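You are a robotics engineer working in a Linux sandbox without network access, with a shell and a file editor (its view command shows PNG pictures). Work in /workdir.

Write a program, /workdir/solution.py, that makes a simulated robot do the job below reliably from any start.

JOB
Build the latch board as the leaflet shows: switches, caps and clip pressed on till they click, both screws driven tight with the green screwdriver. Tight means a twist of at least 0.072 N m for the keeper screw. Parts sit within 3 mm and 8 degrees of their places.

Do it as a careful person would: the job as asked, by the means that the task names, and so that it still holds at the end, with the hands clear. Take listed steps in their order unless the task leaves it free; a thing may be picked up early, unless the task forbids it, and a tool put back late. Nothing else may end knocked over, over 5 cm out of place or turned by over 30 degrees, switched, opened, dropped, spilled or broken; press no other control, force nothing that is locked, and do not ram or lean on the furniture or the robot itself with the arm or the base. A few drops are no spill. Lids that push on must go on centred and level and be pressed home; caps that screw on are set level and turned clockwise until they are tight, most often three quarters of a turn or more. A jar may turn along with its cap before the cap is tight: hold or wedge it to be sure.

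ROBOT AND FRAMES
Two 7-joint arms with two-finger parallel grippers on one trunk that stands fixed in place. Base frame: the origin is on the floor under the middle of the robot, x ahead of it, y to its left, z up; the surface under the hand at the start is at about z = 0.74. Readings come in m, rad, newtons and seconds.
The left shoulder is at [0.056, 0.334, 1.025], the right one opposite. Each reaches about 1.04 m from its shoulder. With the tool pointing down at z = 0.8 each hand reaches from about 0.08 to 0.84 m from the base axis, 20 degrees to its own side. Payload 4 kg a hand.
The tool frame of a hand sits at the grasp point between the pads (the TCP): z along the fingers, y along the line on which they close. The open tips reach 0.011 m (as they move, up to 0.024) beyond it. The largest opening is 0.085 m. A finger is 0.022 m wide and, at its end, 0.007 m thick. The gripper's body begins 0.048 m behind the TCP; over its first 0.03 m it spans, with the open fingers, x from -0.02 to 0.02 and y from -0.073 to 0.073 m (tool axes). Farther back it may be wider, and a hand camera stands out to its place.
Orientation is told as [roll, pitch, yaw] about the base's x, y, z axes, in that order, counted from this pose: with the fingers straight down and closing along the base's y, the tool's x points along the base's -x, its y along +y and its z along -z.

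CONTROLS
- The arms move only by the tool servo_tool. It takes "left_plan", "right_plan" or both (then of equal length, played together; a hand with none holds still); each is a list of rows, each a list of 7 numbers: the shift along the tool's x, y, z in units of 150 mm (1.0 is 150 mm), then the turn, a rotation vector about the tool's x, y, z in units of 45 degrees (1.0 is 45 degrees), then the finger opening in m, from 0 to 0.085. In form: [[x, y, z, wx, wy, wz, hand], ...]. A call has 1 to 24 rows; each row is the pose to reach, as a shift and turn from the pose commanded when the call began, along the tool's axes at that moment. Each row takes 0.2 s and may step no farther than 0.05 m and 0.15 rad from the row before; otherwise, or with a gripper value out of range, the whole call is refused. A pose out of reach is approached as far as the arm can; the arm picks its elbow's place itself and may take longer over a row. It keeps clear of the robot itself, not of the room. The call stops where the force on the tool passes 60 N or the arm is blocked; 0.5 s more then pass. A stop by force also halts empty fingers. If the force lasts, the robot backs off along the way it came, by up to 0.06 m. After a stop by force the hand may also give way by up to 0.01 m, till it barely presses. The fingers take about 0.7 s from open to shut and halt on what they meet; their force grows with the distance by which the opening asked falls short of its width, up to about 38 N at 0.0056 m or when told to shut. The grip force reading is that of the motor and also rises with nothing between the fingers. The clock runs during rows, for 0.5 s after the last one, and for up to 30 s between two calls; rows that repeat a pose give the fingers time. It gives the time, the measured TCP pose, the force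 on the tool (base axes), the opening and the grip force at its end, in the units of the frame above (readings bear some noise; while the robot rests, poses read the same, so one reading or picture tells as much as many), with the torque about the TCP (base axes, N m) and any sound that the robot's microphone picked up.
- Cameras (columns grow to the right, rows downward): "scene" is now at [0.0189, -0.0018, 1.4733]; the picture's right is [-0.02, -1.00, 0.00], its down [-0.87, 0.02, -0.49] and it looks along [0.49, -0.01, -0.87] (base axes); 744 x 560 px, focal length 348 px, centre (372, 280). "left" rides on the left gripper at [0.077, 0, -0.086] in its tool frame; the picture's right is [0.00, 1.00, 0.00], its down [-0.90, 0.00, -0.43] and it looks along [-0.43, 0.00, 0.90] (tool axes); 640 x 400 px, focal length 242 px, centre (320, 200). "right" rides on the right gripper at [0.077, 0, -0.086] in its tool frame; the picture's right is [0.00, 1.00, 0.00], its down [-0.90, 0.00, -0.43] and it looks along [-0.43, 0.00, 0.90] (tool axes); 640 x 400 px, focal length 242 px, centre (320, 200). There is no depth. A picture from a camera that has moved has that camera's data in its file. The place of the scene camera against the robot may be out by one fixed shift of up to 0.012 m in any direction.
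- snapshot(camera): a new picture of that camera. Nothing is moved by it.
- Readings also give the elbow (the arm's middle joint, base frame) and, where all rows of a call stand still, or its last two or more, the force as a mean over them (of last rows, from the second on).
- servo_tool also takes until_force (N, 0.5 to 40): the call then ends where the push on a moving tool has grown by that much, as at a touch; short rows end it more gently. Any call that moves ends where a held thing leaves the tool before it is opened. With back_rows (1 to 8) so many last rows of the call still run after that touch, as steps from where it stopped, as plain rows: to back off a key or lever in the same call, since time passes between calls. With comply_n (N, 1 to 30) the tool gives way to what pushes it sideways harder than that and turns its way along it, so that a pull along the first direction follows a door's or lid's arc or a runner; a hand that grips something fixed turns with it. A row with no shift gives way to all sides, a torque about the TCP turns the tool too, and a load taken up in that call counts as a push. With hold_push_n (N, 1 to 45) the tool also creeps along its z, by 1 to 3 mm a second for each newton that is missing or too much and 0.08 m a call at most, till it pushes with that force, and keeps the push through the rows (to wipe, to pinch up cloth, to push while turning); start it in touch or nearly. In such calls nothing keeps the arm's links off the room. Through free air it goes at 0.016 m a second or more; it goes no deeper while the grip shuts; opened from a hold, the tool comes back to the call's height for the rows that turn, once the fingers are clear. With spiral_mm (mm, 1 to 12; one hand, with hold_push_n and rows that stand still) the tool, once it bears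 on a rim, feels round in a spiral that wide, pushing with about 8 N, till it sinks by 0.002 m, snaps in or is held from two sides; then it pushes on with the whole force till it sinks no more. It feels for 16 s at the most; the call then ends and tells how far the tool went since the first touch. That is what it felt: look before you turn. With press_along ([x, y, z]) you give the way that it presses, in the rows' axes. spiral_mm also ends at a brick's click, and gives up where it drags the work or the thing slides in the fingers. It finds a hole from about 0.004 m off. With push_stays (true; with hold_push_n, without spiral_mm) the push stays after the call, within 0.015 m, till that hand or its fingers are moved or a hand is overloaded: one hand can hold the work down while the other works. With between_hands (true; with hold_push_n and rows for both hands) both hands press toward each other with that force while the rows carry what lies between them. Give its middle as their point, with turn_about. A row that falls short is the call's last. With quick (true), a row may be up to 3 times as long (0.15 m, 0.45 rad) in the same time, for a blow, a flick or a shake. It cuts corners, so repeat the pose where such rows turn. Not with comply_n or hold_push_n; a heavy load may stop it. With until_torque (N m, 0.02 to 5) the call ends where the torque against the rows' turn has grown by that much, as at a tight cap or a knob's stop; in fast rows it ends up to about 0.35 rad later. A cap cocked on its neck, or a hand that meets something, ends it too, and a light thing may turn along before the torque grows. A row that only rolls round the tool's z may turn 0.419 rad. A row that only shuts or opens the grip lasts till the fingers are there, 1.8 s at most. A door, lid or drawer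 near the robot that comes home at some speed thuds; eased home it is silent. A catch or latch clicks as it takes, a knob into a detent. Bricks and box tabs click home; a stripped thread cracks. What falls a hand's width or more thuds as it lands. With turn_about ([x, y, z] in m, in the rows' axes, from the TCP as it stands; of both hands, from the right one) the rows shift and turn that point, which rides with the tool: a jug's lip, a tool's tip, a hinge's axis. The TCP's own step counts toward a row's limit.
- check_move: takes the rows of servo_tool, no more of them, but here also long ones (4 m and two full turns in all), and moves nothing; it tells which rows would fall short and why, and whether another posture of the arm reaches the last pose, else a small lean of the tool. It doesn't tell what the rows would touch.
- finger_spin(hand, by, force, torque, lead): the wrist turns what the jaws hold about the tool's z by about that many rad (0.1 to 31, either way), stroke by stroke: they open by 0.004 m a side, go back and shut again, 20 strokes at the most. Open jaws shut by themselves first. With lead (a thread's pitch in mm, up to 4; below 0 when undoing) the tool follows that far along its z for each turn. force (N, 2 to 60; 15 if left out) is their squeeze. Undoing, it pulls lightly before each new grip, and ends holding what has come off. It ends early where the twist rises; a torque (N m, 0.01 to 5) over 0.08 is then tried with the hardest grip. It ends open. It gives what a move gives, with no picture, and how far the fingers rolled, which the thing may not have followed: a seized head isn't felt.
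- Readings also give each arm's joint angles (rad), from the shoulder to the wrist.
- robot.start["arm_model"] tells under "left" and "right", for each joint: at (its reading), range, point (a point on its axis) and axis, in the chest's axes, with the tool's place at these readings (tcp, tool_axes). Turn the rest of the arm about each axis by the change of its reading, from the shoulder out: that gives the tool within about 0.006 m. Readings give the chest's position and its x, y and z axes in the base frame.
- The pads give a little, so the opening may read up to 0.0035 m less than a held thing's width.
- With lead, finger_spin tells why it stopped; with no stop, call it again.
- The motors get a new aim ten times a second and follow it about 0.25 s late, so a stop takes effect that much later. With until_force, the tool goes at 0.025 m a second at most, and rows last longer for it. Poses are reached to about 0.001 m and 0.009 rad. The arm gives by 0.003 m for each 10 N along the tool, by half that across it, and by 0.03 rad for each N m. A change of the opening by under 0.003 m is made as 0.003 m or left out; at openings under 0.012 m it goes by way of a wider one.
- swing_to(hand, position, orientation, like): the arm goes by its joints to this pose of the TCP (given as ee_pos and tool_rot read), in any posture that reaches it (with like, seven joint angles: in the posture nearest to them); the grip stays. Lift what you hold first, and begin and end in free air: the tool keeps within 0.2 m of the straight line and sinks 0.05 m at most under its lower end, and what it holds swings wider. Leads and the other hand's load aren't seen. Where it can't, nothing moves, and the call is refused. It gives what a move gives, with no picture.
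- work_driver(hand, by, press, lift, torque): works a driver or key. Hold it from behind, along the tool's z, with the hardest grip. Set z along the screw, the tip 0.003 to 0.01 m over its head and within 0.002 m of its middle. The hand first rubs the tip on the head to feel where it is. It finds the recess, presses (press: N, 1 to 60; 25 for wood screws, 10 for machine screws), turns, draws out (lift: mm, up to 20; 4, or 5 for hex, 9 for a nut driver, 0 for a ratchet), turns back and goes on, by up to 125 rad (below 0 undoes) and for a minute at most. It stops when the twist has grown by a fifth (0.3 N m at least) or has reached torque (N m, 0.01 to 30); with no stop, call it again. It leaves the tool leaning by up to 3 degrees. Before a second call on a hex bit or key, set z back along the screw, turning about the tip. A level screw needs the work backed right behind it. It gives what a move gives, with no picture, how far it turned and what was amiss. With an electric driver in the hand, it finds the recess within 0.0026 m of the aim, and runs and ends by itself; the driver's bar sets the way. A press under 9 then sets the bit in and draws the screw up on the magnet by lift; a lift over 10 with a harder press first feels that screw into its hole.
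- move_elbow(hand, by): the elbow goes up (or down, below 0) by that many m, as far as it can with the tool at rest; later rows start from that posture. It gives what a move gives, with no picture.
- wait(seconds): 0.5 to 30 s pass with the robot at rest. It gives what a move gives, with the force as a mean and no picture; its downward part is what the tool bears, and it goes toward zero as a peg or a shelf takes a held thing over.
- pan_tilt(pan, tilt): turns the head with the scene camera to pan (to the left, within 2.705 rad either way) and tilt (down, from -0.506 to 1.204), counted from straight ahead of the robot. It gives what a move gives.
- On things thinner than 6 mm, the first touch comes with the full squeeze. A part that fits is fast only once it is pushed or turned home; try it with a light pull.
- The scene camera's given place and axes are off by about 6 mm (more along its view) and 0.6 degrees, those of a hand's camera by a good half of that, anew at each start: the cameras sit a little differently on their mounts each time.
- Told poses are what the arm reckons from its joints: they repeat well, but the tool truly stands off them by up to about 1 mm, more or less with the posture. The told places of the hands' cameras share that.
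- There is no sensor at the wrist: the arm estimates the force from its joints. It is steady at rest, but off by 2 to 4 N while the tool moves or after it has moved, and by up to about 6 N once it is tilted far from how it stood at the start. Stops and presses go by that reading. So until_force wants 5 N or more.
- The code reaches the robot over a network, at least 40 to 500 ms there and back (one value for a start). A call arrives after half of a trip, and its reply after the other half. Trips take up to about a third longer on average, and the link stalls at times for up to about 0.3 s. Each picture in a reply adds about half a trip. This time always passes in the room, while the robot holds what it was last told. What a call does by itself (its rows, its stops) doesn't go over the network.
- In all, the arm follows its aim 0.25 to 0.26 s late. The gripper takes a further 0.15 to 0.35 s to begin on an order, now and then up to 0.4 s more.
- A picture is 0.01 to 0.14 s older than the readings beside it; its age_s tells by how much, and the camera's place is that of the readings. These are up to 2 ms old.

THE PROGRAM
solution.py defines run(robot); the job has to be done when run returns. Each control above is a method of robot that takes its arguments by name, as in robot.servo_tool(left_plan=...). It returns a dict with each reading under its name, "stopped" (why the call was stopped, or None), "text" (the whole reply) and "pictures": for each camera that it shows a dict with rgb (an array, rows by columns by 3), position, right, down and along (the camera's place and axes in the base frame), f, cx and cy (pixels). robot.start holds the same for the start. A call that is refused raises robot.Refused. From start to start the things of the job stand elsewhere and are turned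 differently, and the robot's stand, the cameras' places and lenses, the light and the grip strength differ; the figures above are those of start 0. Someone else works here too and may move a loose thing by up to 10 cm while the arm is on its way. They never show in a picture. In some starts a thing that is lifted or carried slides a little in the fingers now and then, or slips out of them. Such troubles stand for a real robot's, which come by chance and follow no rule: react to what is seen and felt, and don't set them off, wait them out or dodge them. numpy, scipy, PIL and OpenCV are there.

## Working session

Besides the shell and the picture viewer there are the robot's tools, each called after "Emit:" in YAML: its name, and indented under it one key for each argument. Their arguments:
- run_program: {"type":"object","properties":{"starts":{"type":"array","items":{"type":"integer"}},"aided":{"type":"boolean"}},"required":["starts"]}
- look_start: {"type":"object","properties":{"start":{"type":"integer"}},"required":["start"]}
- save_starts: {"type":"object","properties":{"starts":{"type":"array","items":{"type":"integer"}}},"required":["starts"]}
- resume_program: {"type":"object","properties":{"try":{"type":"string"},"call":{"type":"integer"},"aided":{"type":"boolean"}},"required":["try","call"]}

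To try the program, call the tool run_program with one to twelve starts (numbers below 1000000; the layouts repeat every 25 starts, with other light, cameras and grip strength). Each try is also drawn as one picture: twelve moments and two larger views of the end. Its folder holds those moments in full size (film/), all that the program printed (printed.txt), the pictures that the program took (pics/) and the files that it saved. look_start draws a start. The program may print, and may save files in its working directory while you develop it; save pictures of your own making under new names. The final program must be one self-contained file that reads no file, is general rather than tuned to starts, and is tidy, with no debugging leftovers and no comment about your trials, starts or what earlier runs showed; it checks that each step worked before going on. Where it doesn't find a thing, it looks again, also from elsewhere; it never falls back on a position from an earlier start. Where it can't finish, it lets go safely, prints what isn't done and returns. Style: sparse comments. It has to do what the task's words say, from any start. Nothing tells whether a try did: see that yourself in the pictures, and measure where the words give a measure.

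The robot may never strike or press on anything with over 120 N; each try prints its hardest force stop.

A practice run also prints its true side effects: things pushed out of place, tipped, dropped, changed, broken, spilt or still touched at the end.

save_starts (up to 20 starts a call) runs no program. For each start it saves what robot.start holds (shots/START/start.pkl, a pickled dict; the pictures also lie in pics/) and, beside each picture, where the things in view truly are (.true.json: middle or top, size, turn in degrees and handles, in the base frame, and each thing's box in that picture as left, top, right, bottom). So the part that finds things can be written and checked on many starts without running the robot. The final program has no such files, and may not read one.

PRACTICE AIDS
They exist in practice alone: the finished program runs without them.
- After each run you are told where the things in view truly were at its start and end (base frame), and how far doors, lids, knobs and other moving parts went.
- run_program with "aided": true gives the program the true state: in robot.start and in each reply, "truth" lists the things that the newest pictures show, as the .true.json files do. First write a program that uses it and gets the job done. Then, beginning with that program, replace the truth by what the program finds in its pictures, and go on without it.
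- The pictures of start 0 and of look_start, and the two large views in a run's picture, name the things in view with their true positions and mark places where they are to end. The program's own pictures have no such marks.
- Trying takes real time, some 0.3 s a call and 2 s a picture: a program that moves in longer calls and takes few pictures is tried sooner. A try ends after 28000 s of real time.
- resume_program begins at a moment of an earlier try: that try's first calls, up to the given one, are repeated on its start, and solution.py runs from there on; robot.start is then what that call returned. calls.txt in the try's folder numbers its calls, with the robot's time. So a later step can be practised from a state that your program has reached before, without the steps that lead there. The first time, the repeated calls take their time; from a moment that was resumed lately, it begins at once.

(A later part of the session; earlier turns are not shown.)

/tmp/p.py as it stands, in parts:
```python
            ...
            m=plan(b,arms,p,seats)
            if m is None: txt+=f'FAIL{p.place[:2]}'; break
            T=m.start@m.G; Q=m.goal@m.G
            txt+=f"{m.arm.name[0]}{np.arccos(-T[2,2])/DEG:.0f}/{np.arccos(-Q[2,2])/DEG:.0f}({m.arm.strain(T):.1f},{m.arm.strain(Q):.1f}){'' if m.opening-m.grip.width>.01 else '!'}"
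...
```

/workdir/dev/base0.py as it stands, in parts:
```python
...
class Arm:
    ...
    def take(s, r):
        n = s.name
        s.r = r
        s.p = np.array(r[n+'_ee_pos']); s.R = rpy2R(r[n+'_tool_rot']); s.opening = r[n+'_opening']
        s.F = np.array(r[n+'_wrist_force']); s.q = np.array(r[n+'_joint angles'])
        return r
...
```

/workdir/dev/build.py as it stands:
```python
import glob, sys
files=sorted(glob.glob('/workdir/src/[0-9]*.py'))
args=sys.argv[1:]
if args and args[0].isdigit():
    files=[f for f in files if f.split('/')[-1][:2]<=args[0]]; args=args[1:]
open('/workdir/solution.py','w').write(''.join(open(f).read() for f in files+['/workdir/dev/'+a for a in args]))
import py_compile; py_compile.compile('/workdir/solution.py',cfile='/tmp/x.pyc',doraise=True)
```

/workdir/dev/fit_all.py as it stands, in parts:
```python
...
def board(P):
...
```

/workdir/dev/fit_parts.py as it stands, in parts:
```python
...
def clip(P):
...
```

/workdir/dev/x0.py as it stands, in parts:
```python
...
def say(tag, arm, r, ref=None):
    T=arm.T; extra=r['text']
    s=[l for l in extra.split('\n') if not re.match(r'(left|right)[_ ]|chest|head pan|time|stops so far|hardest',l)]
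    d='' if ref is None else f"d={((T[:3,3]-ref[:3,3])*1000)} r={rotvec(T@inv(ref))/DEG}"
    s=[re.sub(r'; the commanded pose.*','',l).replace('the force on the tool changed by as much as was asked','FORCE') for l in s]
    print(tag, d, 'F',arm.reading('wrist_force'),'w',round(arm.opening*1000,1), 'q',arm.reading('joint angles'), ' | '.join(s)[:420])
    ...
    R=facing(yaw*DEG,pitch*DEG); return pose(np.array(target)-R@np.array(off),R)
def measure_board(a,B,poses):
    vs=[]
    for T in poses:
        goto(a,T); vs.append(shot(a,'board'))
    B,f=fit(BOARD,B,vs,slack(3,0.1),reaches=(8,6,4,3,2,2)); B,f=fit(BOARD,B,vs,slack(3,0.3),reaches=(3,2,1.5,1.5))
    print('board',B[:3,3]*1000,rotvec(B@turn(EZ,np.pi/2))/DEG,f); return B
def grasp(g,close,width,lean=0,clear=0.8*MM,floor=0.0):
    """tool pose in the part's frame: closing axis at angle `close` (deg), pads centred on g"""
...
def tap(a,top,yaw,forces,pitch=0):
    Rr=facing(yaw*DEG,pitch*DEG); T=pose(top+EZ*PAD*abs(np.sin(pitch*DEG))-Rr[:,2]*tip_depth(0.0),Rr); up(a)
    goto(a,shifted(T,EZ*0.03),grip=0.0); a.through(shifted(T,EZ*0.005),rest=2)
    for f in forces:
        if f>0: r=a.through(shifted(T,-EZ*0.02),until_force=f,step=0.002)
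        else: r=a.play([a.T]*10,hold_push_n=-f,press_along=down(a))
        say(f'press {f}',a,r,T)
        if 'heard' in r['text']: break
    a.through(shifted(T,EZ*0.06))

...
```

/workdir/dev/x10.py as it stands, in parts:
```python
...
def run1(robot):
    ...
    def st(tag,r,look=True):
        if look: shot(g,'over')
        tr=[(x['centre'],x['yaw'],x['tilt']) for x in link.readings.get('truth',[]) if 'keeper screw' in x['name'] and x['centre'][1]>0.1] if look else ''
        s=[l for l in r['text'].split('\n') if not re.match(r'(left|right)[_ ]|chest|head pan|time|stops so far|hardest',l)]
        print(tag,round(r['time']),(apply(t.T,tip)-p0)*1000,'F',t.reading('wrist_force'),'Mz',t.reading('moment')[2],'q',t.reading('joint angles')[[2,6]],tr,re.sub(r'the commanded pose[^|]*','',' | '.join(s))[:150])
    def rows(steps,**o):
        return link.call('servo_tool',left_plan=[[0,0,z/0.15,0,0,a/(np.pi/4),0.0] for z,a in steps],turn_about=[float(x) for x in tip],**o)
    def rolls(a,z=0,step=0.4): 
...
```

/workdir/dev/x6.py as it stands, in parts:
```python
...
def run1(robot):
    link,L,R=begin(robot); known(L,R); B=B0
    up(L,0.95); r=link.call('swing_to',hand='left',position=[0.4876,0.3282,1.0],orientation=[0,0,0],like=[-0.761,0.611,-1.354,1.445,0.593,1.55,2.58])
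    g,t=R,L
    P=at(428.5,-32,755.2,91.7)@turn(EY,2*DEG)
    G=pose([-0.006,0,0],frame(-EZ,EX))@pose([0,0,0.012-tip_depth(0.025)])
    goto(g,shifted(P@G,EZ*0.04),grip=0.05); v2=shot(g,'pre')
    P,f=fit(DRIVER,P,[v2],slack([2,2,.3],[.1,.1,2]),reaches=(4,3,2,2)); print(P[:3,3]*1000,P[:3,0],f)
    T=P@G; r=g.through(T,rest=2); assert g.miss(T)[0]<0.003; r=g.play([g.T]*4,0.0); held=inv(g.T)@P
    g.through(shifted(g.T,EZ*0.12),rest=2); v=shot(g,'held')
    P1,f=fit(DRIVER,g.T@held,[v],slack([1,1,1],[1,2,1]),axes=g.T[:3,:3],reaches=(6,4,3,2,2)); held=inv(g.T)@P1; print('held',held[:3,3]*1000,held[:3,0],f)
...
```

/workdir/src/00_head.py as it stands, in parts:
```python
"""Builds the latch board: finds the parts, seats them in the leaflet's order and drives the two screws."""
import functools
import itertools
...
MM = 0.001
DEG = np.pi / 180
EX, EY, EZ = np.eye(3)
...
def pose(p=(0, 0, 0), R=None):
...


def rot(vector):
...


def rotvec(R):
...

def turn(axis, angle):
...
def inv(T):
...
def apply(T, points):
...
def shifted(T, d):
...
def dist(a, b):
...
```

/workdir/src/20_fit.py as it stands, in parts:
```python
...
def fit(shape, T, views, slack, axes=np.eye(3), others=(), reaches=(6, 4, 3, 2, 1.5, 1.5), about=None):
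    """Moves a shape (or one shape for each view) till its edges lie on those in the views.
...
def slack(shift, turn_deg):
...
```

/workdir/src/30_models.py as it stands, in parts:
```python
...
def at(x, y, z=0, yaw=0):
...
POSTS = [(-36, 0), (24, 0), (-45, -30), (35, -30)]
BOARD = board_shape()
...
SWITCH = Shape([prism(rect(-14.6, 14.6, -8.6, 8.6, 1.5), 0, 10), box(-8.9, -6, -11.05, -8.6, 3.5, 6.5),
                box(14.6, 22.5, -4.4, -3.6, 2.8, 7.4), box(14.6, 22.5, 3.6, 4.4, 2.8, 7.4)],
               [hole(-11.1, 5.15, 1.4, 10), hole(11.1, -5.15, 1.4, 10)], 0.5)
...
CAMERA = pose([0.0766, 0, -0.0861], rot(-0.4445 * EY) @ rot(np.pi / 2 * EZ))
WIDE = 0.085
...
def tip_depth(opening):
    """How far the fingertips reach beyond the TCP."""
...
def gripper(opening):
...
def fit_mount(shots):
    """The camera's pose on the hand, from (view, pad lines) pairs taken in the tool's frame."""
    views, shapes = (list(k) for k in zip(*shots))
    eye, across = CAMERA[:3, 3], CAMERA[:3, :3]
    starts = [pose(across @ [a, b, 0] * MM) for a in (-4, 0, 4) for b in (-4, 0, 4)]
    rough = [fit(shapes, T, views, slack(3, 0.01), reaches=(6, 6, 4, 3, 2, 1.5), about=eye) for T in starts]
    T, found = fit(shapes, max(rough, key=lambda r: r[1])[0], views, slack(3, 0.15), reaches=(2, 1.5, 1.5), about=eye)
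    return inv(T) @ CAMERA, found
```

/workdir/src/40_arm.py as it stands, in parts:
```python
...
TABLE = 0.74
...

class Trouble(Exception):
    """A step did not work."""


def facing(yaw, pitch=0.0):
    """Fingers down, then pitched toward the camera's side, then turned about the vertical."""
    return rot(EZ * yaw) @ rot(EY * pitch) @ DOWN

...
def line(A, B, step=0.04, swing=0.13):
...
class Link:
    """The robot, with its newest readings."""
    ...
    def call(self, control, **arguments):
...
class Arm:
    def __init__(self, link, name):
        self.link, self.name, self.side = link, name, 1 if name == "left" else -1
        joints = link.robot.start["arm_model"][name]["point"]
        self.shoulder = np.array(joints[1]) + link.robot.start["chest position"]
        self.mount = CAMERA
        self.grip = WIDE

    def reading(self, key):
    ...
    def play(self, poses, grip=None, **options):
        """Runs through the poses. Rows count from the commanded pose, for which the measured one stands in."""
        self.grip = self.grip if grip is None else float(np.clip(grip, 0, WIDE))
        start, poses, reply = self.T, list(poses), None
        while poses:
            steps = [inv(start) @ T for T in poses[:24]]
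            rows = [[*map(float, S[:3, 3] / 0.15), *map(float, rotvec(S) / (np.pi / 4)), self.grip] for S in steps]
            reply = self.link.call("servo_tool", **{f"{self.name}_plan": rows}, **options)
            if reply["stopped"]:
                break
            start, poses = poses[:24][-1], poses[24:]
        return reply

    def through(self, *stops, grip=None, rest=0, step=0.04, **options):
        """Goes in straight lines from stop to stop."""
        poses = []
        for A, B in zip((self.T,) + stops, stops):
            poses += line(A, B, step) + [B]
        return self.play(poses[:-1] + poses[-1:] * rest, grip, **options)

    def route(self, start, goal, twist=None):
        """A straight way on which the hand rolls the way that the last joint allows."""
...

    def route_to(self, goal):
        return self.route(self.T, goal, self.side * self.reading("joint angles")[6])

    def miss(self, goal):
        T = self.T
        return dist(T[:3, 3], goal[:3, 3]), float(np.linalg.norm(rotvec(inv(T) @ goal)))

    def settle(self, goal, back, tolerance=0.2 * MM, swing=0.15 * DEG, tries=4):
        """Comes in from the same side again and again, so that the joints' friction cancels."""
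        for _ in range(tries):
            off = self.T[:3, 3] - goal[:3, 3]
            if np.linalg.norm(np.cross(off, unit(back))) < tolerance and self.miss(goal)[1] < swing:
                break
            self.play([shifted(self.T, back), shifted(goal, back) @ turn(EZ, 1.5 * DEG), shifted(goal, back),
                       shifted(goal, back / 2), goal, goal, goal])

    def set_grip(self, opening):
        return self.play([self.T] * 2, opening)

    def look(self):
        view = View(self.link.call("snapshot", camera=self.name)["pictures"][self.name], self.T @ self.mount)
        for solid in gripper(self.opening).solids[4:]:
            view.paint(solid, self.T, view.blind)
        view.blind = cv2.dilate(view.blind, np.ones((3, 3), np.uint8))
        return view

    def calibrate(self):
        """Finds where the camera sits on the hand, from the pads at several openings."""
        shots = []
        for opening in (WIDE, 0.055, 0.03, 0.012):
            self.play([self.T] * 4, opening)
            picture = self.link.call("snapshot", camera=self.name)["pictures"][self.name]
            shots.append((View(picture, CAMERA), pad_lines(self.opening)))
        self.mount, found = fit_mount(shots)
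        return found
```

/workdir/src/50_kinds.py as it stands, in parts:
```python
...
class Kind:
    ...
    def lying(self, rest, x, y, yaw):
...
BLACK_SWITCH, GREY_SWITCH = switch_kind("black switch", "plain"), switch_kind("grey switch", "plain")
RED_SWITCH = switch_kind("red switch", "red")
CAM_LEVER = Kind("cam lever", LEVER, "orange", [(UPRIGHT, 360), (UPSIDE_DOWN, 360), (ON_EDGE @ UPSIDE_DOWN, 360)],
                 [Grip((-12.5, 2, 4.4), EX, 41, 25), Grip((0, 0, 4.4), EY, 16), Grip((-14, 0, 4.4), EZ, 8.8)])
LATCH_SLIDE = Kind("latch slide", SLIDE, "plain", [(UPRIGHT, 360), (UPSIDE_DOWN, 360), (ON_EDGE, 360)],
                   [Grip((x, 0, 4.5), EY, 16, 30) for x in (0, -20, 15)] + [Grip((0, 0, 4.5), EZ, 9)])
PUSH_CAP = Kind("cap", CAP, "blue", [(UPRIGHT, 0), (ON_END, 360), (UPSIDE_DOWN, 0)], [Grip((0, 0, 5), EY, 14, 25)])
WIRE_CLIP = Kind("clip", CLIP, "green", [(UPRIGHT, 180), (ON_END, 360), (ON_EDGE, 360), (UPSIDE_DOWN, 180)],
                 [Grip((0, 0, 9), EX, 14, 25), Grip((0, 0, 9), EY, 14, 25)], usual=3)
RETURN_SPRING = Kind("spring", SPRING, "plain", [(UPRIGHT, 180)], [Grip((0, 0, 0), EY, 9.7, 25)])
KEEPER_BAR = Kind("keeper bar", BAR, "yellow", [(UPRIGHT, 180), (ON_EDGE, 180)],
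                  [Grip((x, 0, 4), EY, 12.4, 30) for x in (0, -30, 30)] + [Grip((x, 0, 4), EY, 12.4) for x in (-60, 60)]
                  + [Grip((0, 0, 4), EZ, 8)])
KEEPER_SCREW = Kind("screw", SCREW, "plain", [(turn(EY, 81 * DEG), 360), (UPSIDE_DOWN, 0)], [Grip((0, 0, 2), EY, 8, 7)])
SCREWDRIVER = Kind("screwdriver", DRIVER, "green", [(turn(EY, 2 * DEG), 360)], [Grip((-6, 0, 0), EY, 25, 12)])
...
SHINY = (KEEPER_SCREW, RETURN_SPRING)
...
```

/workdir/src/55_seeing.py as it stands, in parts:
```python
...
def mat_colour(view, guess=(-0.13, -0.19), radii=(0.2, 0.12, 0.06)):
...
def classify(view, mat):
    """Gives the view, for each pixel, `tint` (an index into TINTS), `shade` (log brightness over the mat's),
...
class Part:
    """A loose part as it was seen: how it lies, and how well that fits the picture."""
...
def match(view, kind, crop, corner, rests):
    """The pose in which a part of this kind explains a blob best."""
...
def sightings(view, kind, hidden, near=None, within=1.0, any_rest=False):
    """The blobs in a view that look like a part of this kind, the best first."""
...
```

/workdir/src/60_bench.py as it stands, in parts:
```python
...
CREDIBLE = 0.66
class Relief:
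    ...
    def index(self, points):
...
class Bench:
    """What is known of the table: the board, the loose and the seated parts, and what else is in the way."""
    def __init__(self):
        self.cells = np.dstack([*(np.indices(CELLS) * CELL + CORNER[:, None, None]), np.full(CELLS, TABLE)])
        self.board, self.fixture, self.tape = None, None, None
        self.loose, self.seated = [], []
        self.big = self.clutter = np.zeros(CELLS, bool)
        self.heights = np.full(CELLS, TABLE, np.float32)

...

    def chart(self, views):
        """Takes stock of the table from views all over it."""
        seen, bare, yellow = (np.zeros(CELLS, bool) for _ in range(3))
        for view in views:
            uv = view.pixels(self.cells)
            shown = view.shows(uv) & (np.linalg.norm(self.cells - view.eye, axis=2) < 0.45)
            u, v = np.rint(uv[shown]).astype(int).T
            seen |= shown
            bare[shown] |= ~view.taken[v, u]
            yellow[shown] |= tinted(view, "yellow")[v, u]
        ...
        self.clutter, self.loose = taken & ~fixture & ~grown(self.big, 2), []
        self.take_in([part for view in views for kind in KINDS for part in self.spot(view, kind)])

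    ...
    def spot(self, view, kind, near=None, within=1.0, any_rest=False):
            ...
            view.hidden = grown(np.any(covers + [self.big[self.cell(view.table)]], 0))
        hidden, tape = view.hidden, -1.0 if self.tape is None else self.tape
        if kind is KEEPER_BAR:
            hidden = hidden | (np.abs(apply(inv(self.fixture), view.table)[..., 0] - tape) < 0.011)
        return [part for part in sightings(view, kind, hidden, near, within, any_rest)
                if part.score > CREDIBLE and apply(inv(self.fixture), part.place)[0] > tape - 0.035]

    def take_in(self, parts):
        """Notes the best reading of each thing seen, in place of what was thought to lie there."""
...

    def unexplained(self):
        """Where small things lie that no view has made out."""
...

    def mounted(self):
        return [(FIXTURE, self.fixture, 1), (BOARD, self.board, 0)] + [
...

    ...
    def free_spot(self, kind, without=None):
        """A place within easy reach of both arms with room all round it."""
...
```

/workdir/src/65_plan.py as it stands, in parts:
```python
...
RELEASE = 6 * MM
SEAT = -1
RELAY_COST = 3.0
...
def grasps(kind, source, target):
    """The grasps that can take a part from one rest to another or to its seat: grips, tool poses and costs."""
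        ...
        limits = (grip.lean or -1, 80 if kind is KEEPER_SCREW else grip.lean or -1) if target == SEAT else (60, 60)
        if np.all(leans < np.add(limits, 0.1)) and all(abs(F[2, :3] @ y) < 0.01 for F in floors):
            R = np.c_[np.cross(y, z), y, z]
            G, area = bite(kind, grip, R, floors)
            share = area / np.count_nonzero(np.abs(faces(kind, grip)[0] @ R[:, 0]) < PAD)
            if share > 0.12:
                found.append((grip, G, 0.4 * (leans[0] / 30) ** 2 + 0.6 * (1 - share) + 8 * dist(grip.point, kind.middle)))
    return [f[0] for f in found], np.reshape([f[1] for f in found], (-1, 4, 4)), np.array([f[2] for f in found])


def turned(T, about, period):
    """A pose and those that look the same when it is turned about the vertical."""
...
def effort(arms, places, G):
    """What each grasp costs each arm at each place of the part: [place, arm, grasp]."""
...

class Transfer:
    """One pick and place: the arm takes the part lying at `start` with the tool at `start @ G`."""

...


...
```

```bash
cd /workdir; python - <<'E'
p='/workdir/src/40_arm.py'; s=open(p).read()
a=s.index('    def settle('); b=s.index('    def set_grip(')
s=s[:a]+s[b:]
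s=s.replace('''class Trouble(Exception):
    """A step did not work."""
''','''class Trouble(Exception):
    """A step did not work."""


class Dropped(Trouble):
    """What the hand held has left it."""
''')
s=s.replace('''        self.mount = CAMERA
        self.grip = WIDE
''','''        self.home = self.T, self.reading("joint angles")
        self.mount, self.mat, self.grip = CAMERA, None, WIDE
        self.load, self.width = None, 0.0
''')
s=s.replace('''            if reply["stopped"]:
                break
''','''            self.check_load()
            if reply["stopped"]:
                break
''')
s=s.replace('''    def through(self''','''    def check_load(self):
        if self.load and self.opening < 0.4 * self.width:
            raise Dropped(f"the {self.load.kind.name} slipped out")

    def through(self''')
s=s.replace('''    def route_to(self, goal):
        return self.route(self.T, goal, self.side * self.reading("joint angles")[6])

''','')
s=s.replace('''    def miss(self, goal):
        T = self.T
        return dist(T[:3, 3], goal[:3, 3]), float(np.linalg.norm(rotvec(inv(T) @ goal)))

    def set_grip(self, opening):
        return self.play([self.T] * 2, opening)
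''','''    def is_at(self, goal, within=0.004, degrees=2.5):
        return dist(self.T[:3, 3], goal[:3, 3]) < within and np.linalg.norm(rotvec(inv(self.T) @ goal)) < degrees * DEG

    def set_grip(self, opening):
        return self.play([self.T] * 3, opening)

    def rise(self, by, **options):
        return self.through(shifted(self.T, EZ * by), rest=1, **options)

    def feel_down(self, to, force=6):
        """Sinks slowly toward a pose; tells whether it met something on the way."""
        return bool(self.through(to, step=2.5 * MM, rest=1, until_force=force)["stopped"])

    def push(self, force, rows=8, **options):
        """Pushes straight down; tells whether something snapped."""
        down = [float(k) for k in -self.T[2, :3]]
        return "heard: snap" in self.play([self.T] * rows, hold_push_n=force, press_along=down, **options)["text"]
''')
open(p,'w').write(s)

p='/workdir/src/65_plan.py'; s=open(p).read()
a=s.index('class Transfer:')
s=s[:a]+'''def tipped(T, roll, opening):
    """The tool tipped sideways about its fingertips, for more reach, with the lower finger as high as before."""
    tips = pose([0, 0, tip_depth(opening)])
    return pose(EZ * abs(np.sin(roll)) * (opening / 2 + 0.0065)) @ T @ tips @ turn(EX, roll) @ inv(tips)


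class Transfer:
    """One pick and place: the part goes from `start` to `goal`, where it lies in `rest`. G is the grasp."""

    def __init__(self, arm, grip, G, opening, roll, start, goal, rest):
        self.arm, self.grip, self.G, self.opening, self.roll = arm, grip, G, opening, roll
        self.start, self.goal, self.rest = start, goal, rest

    @property
    def tool(self):
        return tipped(self.start @ self.G, self.roll, self.opening)


def plan(bench, arms, part, seats, last=None):
    """The first transfer on the easiest way to one of the seats, by way of a free spot if need be.

    last: the arm that has to make the last transfer.
    """
    kind, relief, spot = part.kind, bench.relief(part), bench.free_spot(part.kind, part)
    places = {r: np.array([kind.lying(r, *spot[:2], a) for a in np.arange(0, 360, 15) * DEG]) for r in range(len(kind.rests))}
    places[SEAT] = np.array(seats)
    starts = turned(part.T, part.place, kind.rests[part.rest][1])

    @functools.lru_cache(None)
    def arrival(source, target):
        grips, G, cost = grasps(kind, source, target)
        cost = effort(arms, places[target], G) + cost
        if target == SEAT:
            cost[:, [last not in (None, arm) for arm in arms]] = np.inf
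            for p, g in np.argwhere(np.isfinite(cost).any(1)):
                if relief.room(places[SEAT][p] @ G[g], grips[g].width + RELEASE) < -0.6 * MM:
                    cost[p, :, g] = np.inf
        return cost
    pairs = [(a, b) for a in places for b in places if a != SEAT and (b != SEAT or a == 0) and len(grasps(kind, a, b)[0])]
    steps = {(a, b): (effort(arms, places[a], grasps(kind, a, b)[1])[:, None] + arrival(a, b)).min((2, 3)) for a, b in pairs}
    left = {r: np.full(len(places[r]), 0 if r == SEAT else np.inf) for r in places}
    for a, b in pairs * 4:
        left[a] = np.minimum(left[a], RELAY_COST + (steps[a, b] + left[b]).min(1))
    options = []
    for target, roll in itertools.product([b for a, b in pairs if a == part.rest], (0, 6, -6, 12, -12)):
        if not roll or target == part.rest and kind not in SHINY:
            onward = arrival(part.rest, target) + left[target][:, None, None]
            G = tipped(grasps(kind, part.rest, target)[1], roll * DEG, 0)
            first = effort(arms, starts, G) + onward.min(0) + abs(roll) / 6
            options += [(first[s, k, g] + extra, target, roll * DEG, s, k, g, gap * MM, onward[:, k, g])
                        for s, k, g in np.argwhere(np.isfinite(first))
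                        for gap, extra in ((12, abs(roll)), (8, 0.3), (5, 1))]
    for cost, target, roll, s, k, g, gap, onward in sorted(options, key=lambda o: o[0]):
        grip, G = (v[g] for v in grasps(kind, part.rest, target)[:2])
        transfer = Transfer(arms[k], grip, G, grip.width + gap, roll, starts[s], None, target)
        if min(relief.room(transfer.tool, grip.width + w) for w in (gap, 0)) > -MM:
            for p in np.argsort(onward)[:4]:
                if np.isfinite(onward[p]) and relief.room(places[target][p] @ G, grip.width + RELEASE) > -0.6 * MM:
                    transfer.goal = places[target][p]
                    return transfer
    return None


def plan_shove(bench, arms, part, seats):
    """A stroke of the shut fingers that frees a hemmed-in part: the arm and its poses."""
    relief, corners = bench.relief(part), apply(part.T, part.kind.shape.points)
    tips = np.vstack([gripper(0).solids[k].rings[-1] for k in (5, 9)])
    options = []
    for heading, length in itertools.product(np.arange(0, 360, 15) * DEG, (0.025, 0.045)):
        way = rot(EZ * heading) @ EX
        under = [np.mean(relief.fine[relief.index(corners + d * way)] > TABLE + MM) for d in np.arange(0, length + 0.011, 0.005)]
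        if under[-1] > 0 or np.diff(under).max() > 0.02:
            continue
        behind = part.place + way * (((corners - part.place) @ way).min() - 3 * MM)
        for arm, quarter, pitch in itertools.product(arms, range(4), (0, -15, 15, -30, 30)):
            R = facing(heading + quarter * np.pi / 2, pitch * DEG)
            ends = tips @ R.T
            low = ends[ends[:, 2] < ends[:, 2].min() + 4 * MM]
            start = pose(behind - low.mean(0) - way * ((low - low.mean(0)) @ way).max(), R)
            if arm.strain(start) < 0.9:
                poses = [shifted(start, d * way) for d in np.arange(0, length + 0.004, 0.005)]
                poses = [shifted(T, EZ * (MM - relief.room(T, 0))) for T in poses]
                poses[0][2, 3] = max(T[2, 3] for T in poses[:2])
                hold = corners[:, 2].max() - max(T[2, 3] for T in poses) - ends[:, 2].min()
                if hold > 1.5 * MM:
                    options.append((-min(hold, 0.006) / 0.003 + 20 * length + abs(pitch) / 60, heading, length, arm, poses))
    tried = set()
    for _, heading, length, arm, poses in sorted(options, key=lambda o: o[0]):
        if (heading, length) not in tried:
            tried.add((heading, length))
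            T, part.T = part.T, shifted(part.T, rot(EZ * heading) @ EX * length)
            if plan(bench, arms, part, seats):
                return arm, poses
            part.T = T
    raise Trouble(f"the {part.kind.name} lies where no grasp reaches it")
'''
s=s.replace('''        if np.all(leans < np.add(limits, 0.1)) and all(abs(F[2, :3] @ y) < 0.01 for F in floors):
            R = np.c_[np.cross(y, z), y, z]
''','''        R = np.c_[np.cross(y, z), y, z]
        if kind is SCREWDRIVER and R[0, 0] < 0:
            continue
        if np.all(leans < np.add(limits, 0.1)) and all(abs(F[2, :3] @ y) < 0.01 for F in floors):
''')
open(p,'w').write(s)
E
cat > src/70_hands.py <<'E'


# ---------------------------------------------------------------- going about the bench

SAFE = 0.79
SURVEY_HEIGHT = 0.904


class Hands:
    """Moves the two arms over the bench, one at a time, and finds, takes and lays down loose parts."""

    def __init__(self, robot):
        self.link, self.bench = Link(robot), Bench()
        self.arms = [Arm(self.link, name) for name in ("left", "right")]
        self.tumbled, self.last_seen, self.surveys = set(), {}, 0

    def other(self, arm):
        return self.arms[arm is self.arms[0]]

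    def way(self, arm, goal, opening):
        """The easiest way up, across and down to a pose."""
        relief = self.bench.relief() if self.bench.board is not None else None
        load = apply(arm.load.T, arm.load.kind.shape.points[::5]) if arm.load else np.zeros((0, 3))
        body = np.vstack([gripper(opening).corners, load])

        def lifted(T):
            return shifted(T, EZ * max(0, SAFE - apply(T, body)[:, 2].min()))

        def cost(poses):
            strain = np.maximum(arm.strain(np.array(poses)) - max(0.8, *arm.strain(np.array([start, end]))), 0).max()
            room = min(relief.room(T, opening, load) for T in poses) if relief else 1
            return len(poses) + 200 * strain + 20000 * max(0.006 - room, 0)
        start, end, twist = lifted(arm.T), lifted(goal), arm.side * arm.reading("joint angles")[6]
        poses = [lifted(T) for T in arm.route(start, end, twist)]
        if cost(poses) > len(poses) + 10:
            middle = np.clip((start[:3, 3] + end[:3, 3]) / 2, [0.42, -0.3, 0.84], [0.55, 0.3, 1])
            stops = [pose(middle + [0, y * arm.side, 0], facing(yaw * DEG)) for y in (0, 0.1) for yaw in range(0, 360, 45)]
            poses = min([poses] + [[lifted(T) for T in arm.route(start, stop, twist) + arm.route(stop, end)] for stop in stops],
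                        key=cost)
        stops = [arm.T, start] + poses + [end, goal, goal]
        return [T for A, B in zip(stops, stops[1:]) for T in line(A, B, 0.046, 0.146)]

    def travel(self, arm, goal, grip=None, alone=True, within=0.004):
        if alone:
            self.park(self.other(arm))
        if not arm.load and grip is not None and abs(grip - arm.grip) > 0.003 and arm.T[2, 3] < SAFE:
            arm.rise(SAFE - arm.T[2, 3])
        for attempt in range(2):
            reply = arm.play(self.way(arm, goal, arm.opening if grip is None else max(grip, arm.opening)), grip)
            if arm.is_at(goal, within) and arm.reading("joint angles")[5] > 0.1:
                return
            self.regroup(arm)
        raise Trouble(f"the {arm.name} hand did not arrive: {reply['stopped'] or 'out of reach'}")

    def regroup(self, arm):
        """Brings an arm back to the posture that it began in."""
        here = arm.T[:3, 3]
        arm.through(shifted(arm.T, EZ * max(0.85 - here[2], 0) - EX * max(here[0] - 0.7, 0)))
        arm.through(pose([min(here[0], 0.55), here[1], max(here[2], 0.95)], arm.T[:3, :3]))
        self.link.call("swing_to", hand=arm.name, position=[0.48, 0.3 * arm.side, 1.02], orientation=[0, 0, 0],
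                       like=[float(q) for q in arm.home[1]])
        arm.check_load()

    def park(self, arm):
        place = np.array([0.33, 0.45 * arm.side, 0.95])
        if dist(arm.T[:3, 3], place) > 0.03:
            self.travel(arm, pose(place, facing(60 * DEG * arm.side)), alone=False, within=0.03)

    def look(self, arm):
        return classify(arm.look(), arm.mat)

    def survey(self):
        """Looks the whole table over, from other places each time."""
        views, shift, yaw = [], (0, 0.05, -0.04)[self.surveys % 3], (0, 90, -60)[self.surveys % 3] * DEG
        self.surveys += 1
        for arm in self.arms:
            own = []
            for x, y in ((0.41, 0.36), (0.56, 0.36), (0.70, 0.36), (0.70, 0.12), (0.56, 0.12), (0.41, 0.12)):
                R = rot(EY * -8 * DEG * (x > 0.6)) @ facing(yaw * arm.side)
                place = [min(x - 0.06 * (1 - np.cos(yaw)), 0.7), (y + shift - 0.05 * np.sin(yaw)) * arm.side, SURVEY_HEIGHT]
                self.travel(arm, pose(place, R), WIDE, within=0.04)
                if arm.mat is None and not own:
                    arm.calibrate()
                own.append(arm.look())
            arm.mat = np.median([mat_colour(view) for view in own], 0)
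            views += [classify(view, arm.mat) for view in own]
        self.bench.chart(views, self.tumbled)

    def inspect(self, place, distance, avoid=()):
        """A view of a place from this far off, facing another way than the views to avoid."""
        relief, options = self.bench.relief(), []
        for arm, yaw, pitch in itertools.product(self.arms, range(0, 360, 30), (0, -15, 15, -30, 30, -45)):
            R = facing(yaw * DEG, pitch * DEG)
            T = pose(place - R @ [CAMERA[0, 3] - 0.13 * distance, 0, CAMERA[2, 3] + distance], R)
            if arm.strain(T) < 0.9:
                alike = sum(max((T @ CAMERA)[:3, 0] @ view.T[:3, 0], 0) for view in avoid)
                options.append(((pitch / 25) ** 2 + arm.strain(T) + np.linalg.norm(T - arm.T) * 0.4 + 4 * alike, arm, T))
        for _, arm, T in sorted(options, key=lambda o: o[0]):
            if relief.room(T, WIDE) > 0.012:
                self.travel(arm, T, WIDE, within=0.02)
                return self.look(arm)
        raise Trouble("a place could not be looked at")

    def note(self, view, kind, near=None, within=1.0):
        kinds = SHINY if kind in SHINY else (kind,)
        self.bench.take_in([p for k in kinds for p in self.bench.spot(view, k, near, within, k in self.tumbled)])

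    def find(self, kind, near):
        """The loose part of this kind nearest to a place. If none is known, it is searched for."""
        def known():
            return [part for part in self.bench.loose if part.kind is kind]
        for stage in ("nearby", "unexplained", "everywhere", "unexplained"):
            if stage == "everywhere" and not known():
                self.survey()
            places = self.last_seen.pop(kind, []) if stage == "nearby" else self.bench.unexplained(kind)[:4]
            for place in places if stage != "everywhere" else ():
                views = []
                for distance in (0.26, 0.2, 0.26) if stage == "nearby" else (0.16 + kind.radius,) * 2:
                    if not known():
                        with contextlib.suppress(Trouble):
                            views.append(self.inspect(place, distance, views))
                            self.note(views[-1], kind)
        if not known():
            raise Trouble(f"no {kind.name} was found")
        return min(known(), key=lambda part: dist(part.place, near) + 10 * max(0.76 - part.score, 0))

    def lose(self, part):
        self.bench.loose = [p for p in self.bench.loose if p is not part]
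        self.last_seen.setdefault(part.kind, []).insert(0, part.place)

    def approach(self, part, transfer):
        """Looks at the part from just before the grasp; tells whether it lies as the plan took it to."""
        arm, relief, poses = transfer.arm, self.bench.relief(), []
        for aside in (-0.025, -0.012, 0, 0.015):
            T = transfer.tool @ pose([aside, 0, -0.04])
            up = max(0.005 - relief.room(T, transfer.opening), 0)
            poses.append((max(arm.strain(shifted(T, EZ * up)), 0.9) + 10 * up + aside, shifted(T, EZ * up)))
        self.travel(arm, min(poses, key=lambda p: p[0])[1], transfer.opening, within=0.015)
        view, kind = self.look(arm), part.kind
        self.bench.loose.remove(part)
        self.note(view, kind, part.place, 0.13)
        seen = [p for p in self.bench.loose if p.kind is kind and dist(p.place, part.place) < 0.025]
        if not seen:
            self.lose(part)
            return None
        seen = min(seen, key=lambda p: dist(p.place, part.place))
        planned = transfer.tool
        transfer.start = min(turned(seen.T, seen.place, kind.rests[seen.rest][1]),
                             key=lambda T: np.linalg.norm(rotvec(inv(T) @ transfer.start)))
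        if not kind.rests[seen.rest][1]:
            transfer.start = pose(transfer.start[:3, 3], (planned @ turn(EX, -transfer.roll) @ inv(transfer.G))[:3, :3])
        room = self.bench.relief(seen).room(transfer.tool, transfer.opening)
        same = dist(planned[:3, 3], transfer.tool[:3, 3]) < 0.008 and np.linalg.norm(rotvec(inv(planned) @ transfer.tool)) < 0.2
        return seen if same and room > -1.5 * MM and arm.strain(transfer.tool) < 1.1 else None

    def pick(self, part, transfer):
        arm, grip, T = transfer.arm, transfer.grip, transfer.tool
        arm.through(shifted(T, EZ * max(arm.T[2, 3] - T[2, 3], 0.02)), shifted(T, EZ * 0.018), shifted(T, EZ * 0.005), rest=1)
        touched = arm.feel_down(shifted(T, -EZ * 3 * MM))
        level = apply(arm.T, gripper(arm.opening).corners)[:, 2].min() - TABLE
        if level > apply(T, gripper(arm.opening).corners)[:, 2].min() - TABLE + 2.5 * MM:
            raise Trouble(f"the fingers met something beside the {part.kind.name}")
        level *= touched and abs(level) < 2 * MM
        arm.play([shifted(arm.T, EZ * (T[2, 3] + level - arm.T[2, 3]))] * 4, 0.0)
        if not -3.5 * MM < arm.opening - grip.width < 4 * MM:
            arm.set_grip(transfer.opening)
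            raise Trouble(f"the fingers did not close on the {part.kind.name} as they should")
        self.bench.loose.remove(part)
        held = inv(arm.T) @ shifted(transfer.start, EZ * level)
        pinch, axis = apply(held, grip.point), held[:3, :3] @ grip.axis
        square = rot(np.cross(axis, EY * np.sign(axis[1])))
        arm.load = Part(part.kind, part.rest, pose(pinch * [1, 0, 1], square) @ pose(-pinch) @ held, part.score)
        arm.width = arm.opening
        arm.rise(0.05)

    def measure_hold(self, arm, view):
        """Finds the held part in the hand's own picture."""
        T, found = fit(arm.load.kind.shape, arm.T @ arm.load.T, [view], slack([1, 1.5, 0.3], [0.3, 0.7, 1]), arm.T[:3, :3],
                       reaches=(4, 3, 2, 2, 1.5))
        arm.load.T = inv(arm.T) @ T
        return found

    def let_go(self, arm, lift=0.04):
        load, arm.load = arm.load, None
        arm.set_grip(arm.opening + RELEASE)
        T = arm.T @ load.T
        arm.rise(lift)
        return T

    def lay_down(self, arm, goal, rest):
        """Lays the held part on the table, as near to this pose as its hold allows."""
        load = arm.load
        T = goal @ inv(load.T)
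        self.travel(arm, shifted(T, EZ * 0.008))
        if arm.feel_down(shifted(T, -EZ * 4 * MM)):
            arm.rise(0.5 * MM)
        self.let_go(arm)
        self.bench.loose.append(Part(load.kind, rest, goal, load.score))

    def shove(self, part, seats):
        arm, poses = plan_shove(self.bench, self.arms, part, seats)
        self.travel(arm, shifted(poses[0], EZ * 0.012), 0.0)
        if not arm.feel_down(poses[0]):
            arm.play(poses[1:] + poses[-1:], until_force=12)
        arm.through(shifted(arm.T, EZ * 0.03 - 0.1 * (poses[-1] - poses[0])[:3, 3]))
        self.lose(part)

    def take(self, kind, seats, last=None):
        """Gets a part of this kind into a hand, held so that it can go to one of the seats. Gives the transfer."""
        for _ in range(14):
            part = self.find(kind, seats[0][:3, 3])
            transfer = plan(self.bench, self.arms, part, seats, last)
            if transfer is None:
                self.shove(part, seats)
                continue
            part = self.approach(part, transfer)
            if part is None:
                continue
            self.pick(part, transfer)
            if kind not in SHINY:
                self.measure_hold(transfer.arm, transfer.arm.look())
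            if transfer.rest == SEAT:
                return transfer
            self.lay_down(transfer.arm, transfer.goal, transfer.rest)
        raise Trouble(f"the {kind.name} could not be taken")

    def recover(self):
        """Empties the hands after a trouble."""
        for arm in self.arms:
            load = arm.load
            if load and arm.opening < 0.4 * arm.width:
                arm.load = None
                self.tumbled.add(load.kind)
                self.last_seen.setdefault(load.kind, []).insert(0, np.r_[apply(arm.T @ load.T, load.kind.middle)[:2], TABLE])
            if arm.T[2, 3] < SAFE:
                arm.rise(0.03)
            if arm.load:
                spot, flat = self.bench.free_spot(load.kind), load.kind.lying
                goals = [flat(load.rest, *spot[:2], yaw * DEG) for yaw in range(0, 360, 15)]
                self.lay_down(arm, min(goals, key=lambda P: arm.strain(P @ inv(load.T))), load.rest)
E
cat > src/80_job.py <<'E'


# ---------------------------------------------------------------- the job

class Seat:
    """A part's place on the board. entry: how far above it (mm) the part first meets its posts."""

    def __init__(self, kind, local, entry, clicks=False):
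        self.kind, self.local, self.entry, self.clicks = kind, local, entry * MM, clicks

    def places(self, board, above=0.0):
        T = shifted(board @ self.local, EZ * above)
        return turned(T, T[:3, 3], 0 if self.kind is KEEPER_SCREW else self.kind.rests[0][1])


LEAFLET = ([Seat(kind, at(x, 30), 6.6, True) for kind, x in ((BLACK_SWITCH, -58), (RED_SWITCH, 0), (GREY_SWITCH, 58))]
           + [Seat(CAM_LEVER, at(x, y), 15) for x, y in POSTS[:2]] + [Seat(LATCH_SLIDE, at(0, -30), 15)]
           + [Seat(PUSH_CAP, at(x, y, 9), 6, True) for x, y in POSTS]
           + [Seat(WIRE_CLIP, at(72, 0), 5, True), Seat(RETURN_SPRING, at(84, -30, 4.9), 4), Seat(KEEPER_BAR, at(0, 30, 11), 0)]
           + [Seat(KEEPER_SCREW, at(x, 30, 24), 11) for x in (-94, 94)])


class Job(Hands):
    def measure_board(self, views, about, others=()):
        bench = self.bench
        others = list(others) + [(shape, bench.board @ local) for shape, local in bench.seated]
        T, found = fit(BOARD, bench.board, views, slack([1.5, 1.5, 0.3], [0.02, 0.02, 0.5]), others=others,
                       reaches=(6, 4, 3, 2, 1.5, 1.5), about=about)
        if found > 0.2:
            bench.board = T
        return found

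    def insert(self, arm, seat, goal):
        """Lowers the held part onto its posts. Tells whether it snapped home."""
        kind, local = seat.kind, inv(self.bench.board) @ goal
        for attempt in range(3):
            hover = shifted(self.bench.board @ local @ inv(arm.load.T), EZ * (seat.entry + 4 * MM))
            if attempt:
                arm.through(shifted(hover, EZ * 0.01), hover, rest=1)
            else:
                self.travel(arm, hover)
            view = arm.look()
            if kind not in SHINY:
                self.measure_hold(arm, view)
            self.measure_board([view], goal[:3, 3], [(kind.shape, arm.T @ arm.load.T)])
            T = self.bench.board @ local @ inv(arm.load.T)
            arm.through(shifted(T, EZ * (seat.entry + 2 * MM)), rest=1)
            arm.feel_down(shifted(T, -EZ * (0 if kind in SHINY else 2 * MM)))
            snapped, leeway = False, (3.5 if seat.clicks else 2) * MM
            if arm.T[2, 3] - T[2, 3] > leeway:
                snapped = arm.push(5 if kind is KEEPER_SCREW else 10, 3, spiral_mm=3)
            if arm.T[2, 3] - T[2, 3] < leeway:
                if seat.clicks and kind.shape is not SWITCH and not snapped:
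                    snapped = arm.push(28)
                    arm.rise(MM)
                return snapped
            arm.rise(seat.entry + 0.008)
        raise Trouble(f"the {kind.name} would not go onto its seat")

    def press(self, arm, seat, R):
        """Presses a part home with the shut fingertips; tells whether it snapped."""
        top = apply(self.bench.board @ seat.local, EZ * seat.kind.shape.corners[:, 2].max())
        tips = np.vstack([gripper(0).solids[k].rings[-1] for k in (5, 9)]) @ R.T
        T = pose(top - tips[tips[:, 2] < tips[:, 2].min() + 0.5 * MM].mean(0), R)
        arm.through(shifted(T, EZ * 0.02), rest=2, grip=0.0)
        arm.through(shifted(T, EZ * 0.006), rest=2)
        arm.feel_down(shifted(T, -EZ * 3 * MM))
        snapped = any(arm.push(force) for force in (30, 38, 45))
        arm.through(shifted(T, EZ * 0.04), rest=1, grip=0.03)
        return snapped

    def verify(self, view, seat):
        """Where the part sits on the board, if it does."""
        bench, kind = self.bench, seat.kind
        P = bench.board @ seat.local
        self.measure_board([view], P[:3, 3], [(kind.shape, P)])
        P = bench.board @ seat.local
        T, found = fit(kind.shape, P, [view], slack([1.5, 1.5, 1], [1, 1, 2]), reaches=(4, 3, 2, 1.5),
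                       others=[(shape, bench.board @ local) for shape, local in bench.seated])
        return inv(P) @ T, found

    def install(self, seat):
        above = 3.5 * MM * (seat.kind is RETURN_SPRING)
        transfer = self.take(seat.kind, seat.places(self.bench.board, above))
        arm = transfer.arm
        snapped = self.insert(arm, seat, transfer.goal)
        R = arm.T[:3, :3]
        self.let_go(arm, 0.035)
        if seat.clicks and not snapped:
            self.verify(self.look(arm), seat)
            snapped = self.press(arm, seat, R)
        self.verify(self.look(arm), seat)
        self.bench.seated.append((seat.kind.shape, seat.local))

    def insist(self, step, *arguments, tries=5):
        for attempt in range(tries):
            try:
                return step(*arguments)
            except Trouble as trouble:
                print(f"{trouble}; trying again" if attempt < tries - 1 else trouble)
                last = trouble
                with contextlib.suppress(Trouble):
                    self.recover()
        raise last


def run(robot):
    job = Job(robot)
    job.survey()
    for seat in LEAFLET:
        job.insist(job.install, seat)
    for arm in job.arms:
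        job.park(arm)
E
python - <<'E'
p='/workdir/src/00_head.py'; s=open(p).read(); s=s.replace('import functools','import contextlib\nimport functools'); open(p,'w').write(s)
p='/workdir/src/60_bench.py'; s=open(p).read()
s=s.replace('def chart(self, views):','def chart(self, views, tumbled=()):').replace('for part in self.spot(view, kind)])','for part in self.spot(view, kind, any_rest=kind in tumbled)])')
a=s.index('    def unexplained'); b=s.index('    def mounted')
s=s[:a]+'''    def unexplained(self, kind):
        """Where things lie that no view has made out, those nearest in size to this kind first."""
        labels, count = ndimage.label(self.clutter, np.ones((3, 3)))
        spots = [self.cells[labels == label] for label in range(1, count + 1)]
        spots = [s for s in spots if len(s) > 1 and self.ours(s.mean(0)) and 0.3 < s[0, 0] < 0.92 and s[0, 1] > -0.6]
        return [s.mean(0) for s in sorted(spots, key=lambda s: abs(np.log(dist(s.min(0), s.max(0)) / (2 * kind.radius))))]

    def ours(self, place):
        return apply(inv(self.fixture), place)[0] > self.tape - 0.035

'''+s[b:]
s=s.replace('self.board, self.fixture, self.tape = None, None, None','self.board, self.fixture, self.tape = None, None, -1.0')
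s=s.replace('''        hidden, tape = view.hidden, -1.0 if self.tape is None else self.tape
''','''        hidden = view.hidden
''').replace('[..., 0] - tape) < 0.011','[..., 0] - self.tape) < 0.011').replace('''        return [part for part in sightings(view, kind, hidden, near, within, any_rest)
                if part.score > CREDIBLE and apply(inv(self.fixture), part.place)[0] > tape - 0.035]''','''        return [p for p in sightings(view, kind, hidden, near, within, any_rest) if p.score > CREDIBLE and self.ours(p.place)]''')
open(p,'w').write(s)
p='/workdir/src/40_arm.py'; s=open(p).read()
s=s.replace('''        self.mount, found = fit_mount(shots)
        return found''','''        self.mount = fit_mount(shots)''').replace('for opening in (WIDE, 0.055, 0.03, 0.012):','for opening in (0.055, 0.012, 0.03, WIDE):').replace('self.play([self.T] * 4, opening)','self.play([self.T] * 5, opening)')
open(p,'w').write(s)
p='/workdir/src/30_models.py'; s=open(p).read()
s=s.replace('''    T, found = fit(shapes, max(rough''','''    T, _ = fit(shapes, max(rough''').replace('return inv(T) @ CAMERA, found','return inv(T) @ CAMERA')
open(p,'w').write(s)
E
cat > dev/trace.py <<'E'


# ---- development tracing
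import re, pickle, traceback, time as _time
np.set_printoptions(precision=1, suppress=True, linewidth=220)
_LOG = open('log.txt', 'w'); _N = [0, 0, 0.0]; _DEPTH = [0]; _JOB = []
def log(*a):
    print(f"{_N[0]:4d} {_N[2]:6.0f} " + ' ' * _DEPTH[0], *a, file=_LOG, flush=True)
def fmt(x):
    if isinstance(x, Arm): return x.name[0].upper()
    if isinstance(x, Kind): return x.name
    if isinstance(x, Seat): return f"<{x.kind.name} {x.local[0,3]*1000:.0f},{x.local[1,3]*1000:.0f}>"
    if isinstance(x, Part): return f"<{x.kind.name} r{x.rest} {x.place[:2]*1000} yaw{np.arctan2(*(x.T@inv(x.kind.rests[x.rest][0]))[1::-1,0])/DEG:.0f} s{x.score:.2f}>"
    if isinstance(x, Transfer): return f"<T {fmt(x.arm)} w{x.grip.width*1000:.0f}/{x.opening*1000:.0f} lean{np.arccos(-x.tool[2,2])/DEG:.0f} roll{x.roll/DEG:.0f} st{x.arm.strain(x.tool):.1f} ->{x.rest} g{apply(inv(x.G),x.grip.point)*1000}>"
    if isinstance(x, View): return f"pic{getattr(x,'n','?')}"
    if isinstance(x, np.ndarray) and x.shape == (4, 4): return f"{x[:3,3]*1000}{rotvec(x)/DEG}"
    if isinstance(x, np.ndarray) and x.shape == (3,): return f"{x*1000}"
    if isinstance(x, np.ndarray): return '..'
    if isinstance(x, (float, np.floating)): return f"{x:.3g}"
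    if isinstance(x, (tuple, list)): return '(' + ' '.join(fmt(k) for k in x[:4]) + ')'
    if isinstance(x, (Bench, Shape, Hands)): return ''
    return str(x)[:60]
_call = Link.call
def _traced_call(self, control, **k):
    r = _call(self, control, **k); _N[0] += 1; _N[2] = r.get('time', _N[2])
    if control == 'snapshot': return r
    hand = k.get('hand') or ('left' if 'left_plan' in k else 'right')
    s = [re.sub(r'; the commanded pose.*', '', l).replace('the force on the tool changed by as much as was asked', 'FORCE') for l in r['text'].split('\n') if not re.match(r'(left|right)[_ ]|chest|head pan|time|stops so far|hardest', l)]
    o = {a: b for a, b in k.items() if 'plan' not in a and a not in ('press_along', 'turn_about')}
    if s or o or _VERBOSE: log('.', hand[0], len(k.get(hand + '_plan', [])), o or '', np.array(r[hand + '_ee_pos']) * 1000, 'F', np.array(r[hand + '_wrist_force']), f"Mz{r[hand+'_moment'][2]:.2f} w{r[hand+'_opening']*1000:.1f}", ' | '.join(s)[:260])
    return r
Link.call = _traced_call; _VERBOSE = False
_look = Arm.look
_VIEWS = []
def _traced_look(self):
    v = _look(self); v.n = _N[0]; _VIEWS.append(dict(n=v.n, arm=self.name, T=self.T, cam=v.T, w=self.opening, f=v.f, centre=v.centre, mat=self.mat, load=self.load and (self.load.kind.name, self.load.T), board=_JOB[0].bench.board, truth=self.link.readings.get('truth'), jpg=cv2.imencode('.png', v.rgb.astype('u1'))[1])); return v
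Arm.look = _traced_look
def _wrap(owner, name, after=None, before=True):
    f = owner[name] if isinstance(owner, dict) else getattr(owner, name)
    def g(*a, **k):
        if before: log(name, *[fmt(x) for x in a])
        pre = after(a, None, None) if after else None
        _DEPTH[0] += 1
        try: r = f(*a, **k)
        except Exception as e:
            _DEPTH[0] -= 1; log('!!', name, type(e).__name__, e); raise
        _DEPTH[0] -= 1
        if after: log('=', name, after(a, r, pre or 0))
        elif r is not None or not before: log('=', name, fmt(r))
        return r
    if isinstance(owner, dict): owner[name] = g
    else: setattr(owner, name, g)
def _hold(a, r, pre):
    if pre is None: return [a[1].load.T]
    k = a[1].load.kind
    return f"{fmt(a[2])} found {fmt(r)} d{(apply(a[1].load.T,k.middle)-apply(pre[0],k.middle))*1000} r{rotvec(a[1].load.T@inv(pre[0]))/DEG}"
def _board(a, r, pre):
    b = a[0].bench.board
    if pre is None: return [b]
    return f"{fmt(a[1])} found {fmt(r)} d{(apply(b@inv(pre[0]),a[2])-a[2])*1000} r{rotvec(b@inv(pre[0]))/DEG}"
for _n in 'install take pick lay_down insert press shove recover regroup survey inspect lose fetch_driver return_driver drive stroke aim'.split():
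    if hasattr(Job, _n): _wrap(Job, _n)
for _n in 'approach verify find'.split(): _wrap(Job, _n, before=False)
_wrap(globals(), 'plan', before=False)
_wrap(Job, 'measure_hold', _hold, False); _wrap(Job, 'measure_board', _board, False)
_init = Job.__init__
def _traced_init(self, robot): _init(self, robot); _JOB.append(self)
Job.__init__ = _traced_init
_run = run
def run(robot):
    try: _run(robot)
    except Exception: log(traceback.format_exc()); print(traceback.format_exc()[-400:])
    finally: log('end'); pickle.dump(_VIEWS, open('views.pkl', 'wb'))
E
python dev/build.py trace.py; export OMP_NUM_THREADS=1; sed -i "s/if m is None: txt+=f'FAIL{p.place\[:2\]}'; break/if m is None:\n                try: a,poses=plan_shove(b,arms,p,seats); txt+=f'SHOVE{(poses[-1]-poses[0])[:3,3]*1000}'; continue\n                except Trouble: txt+=f'FAIL{p.place[:2]}'; break/; s/T=m.start@m.G;/T=m.tool;/" /tmp/p.py;  python /tmp/p.py 0 1 7 10 11 | grep -oE "^[0-9]+ [0-9]+|[a-z]+:[^ ]*(>|SHOVE|FAIL)[^:]*" | tr '\n' ' '
```

```text
0 4 cam:l26/25(0.0,0.0)!>l0/0(0.1,0.0) cam clip:r30/60(0.0,0.0)>l0/0(0.0,0.0) sprin keepe:r26/25(0.4,0.0)!>l0/0(0.0,0.0) screw 1 2 clip:r40/50(0.9,0.0)>r0/0(0.0,0.0) sprin screw:SHOVE[-45.   0.   0.]r6/75(0.0,0.0) screw 7 1 grey:l23/20(0.9,0.0)!>r20/20(0.0,0.2) cam clip:r30/60(0.0,0.0)>r5/5(0.0,0.1) sprin screw:FAIL[ 0.88 -0.01] screw 10 3 grey:l26/25(0.4,0.0)!>r0/0(0.0,0.0) cam clip:l30/60(0.0,0.0)>r0/0(0.0,0.0) sprin screw:r34/34(0.8,0.0)>r1/80(0.0,0.0) 11 1 red:l12/0(0.4,0.0)!>r0/0(0.0,0.0) grey clip:r30/60(0.1,0.0)>r0/0(0.0,0.0) sprin 
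```

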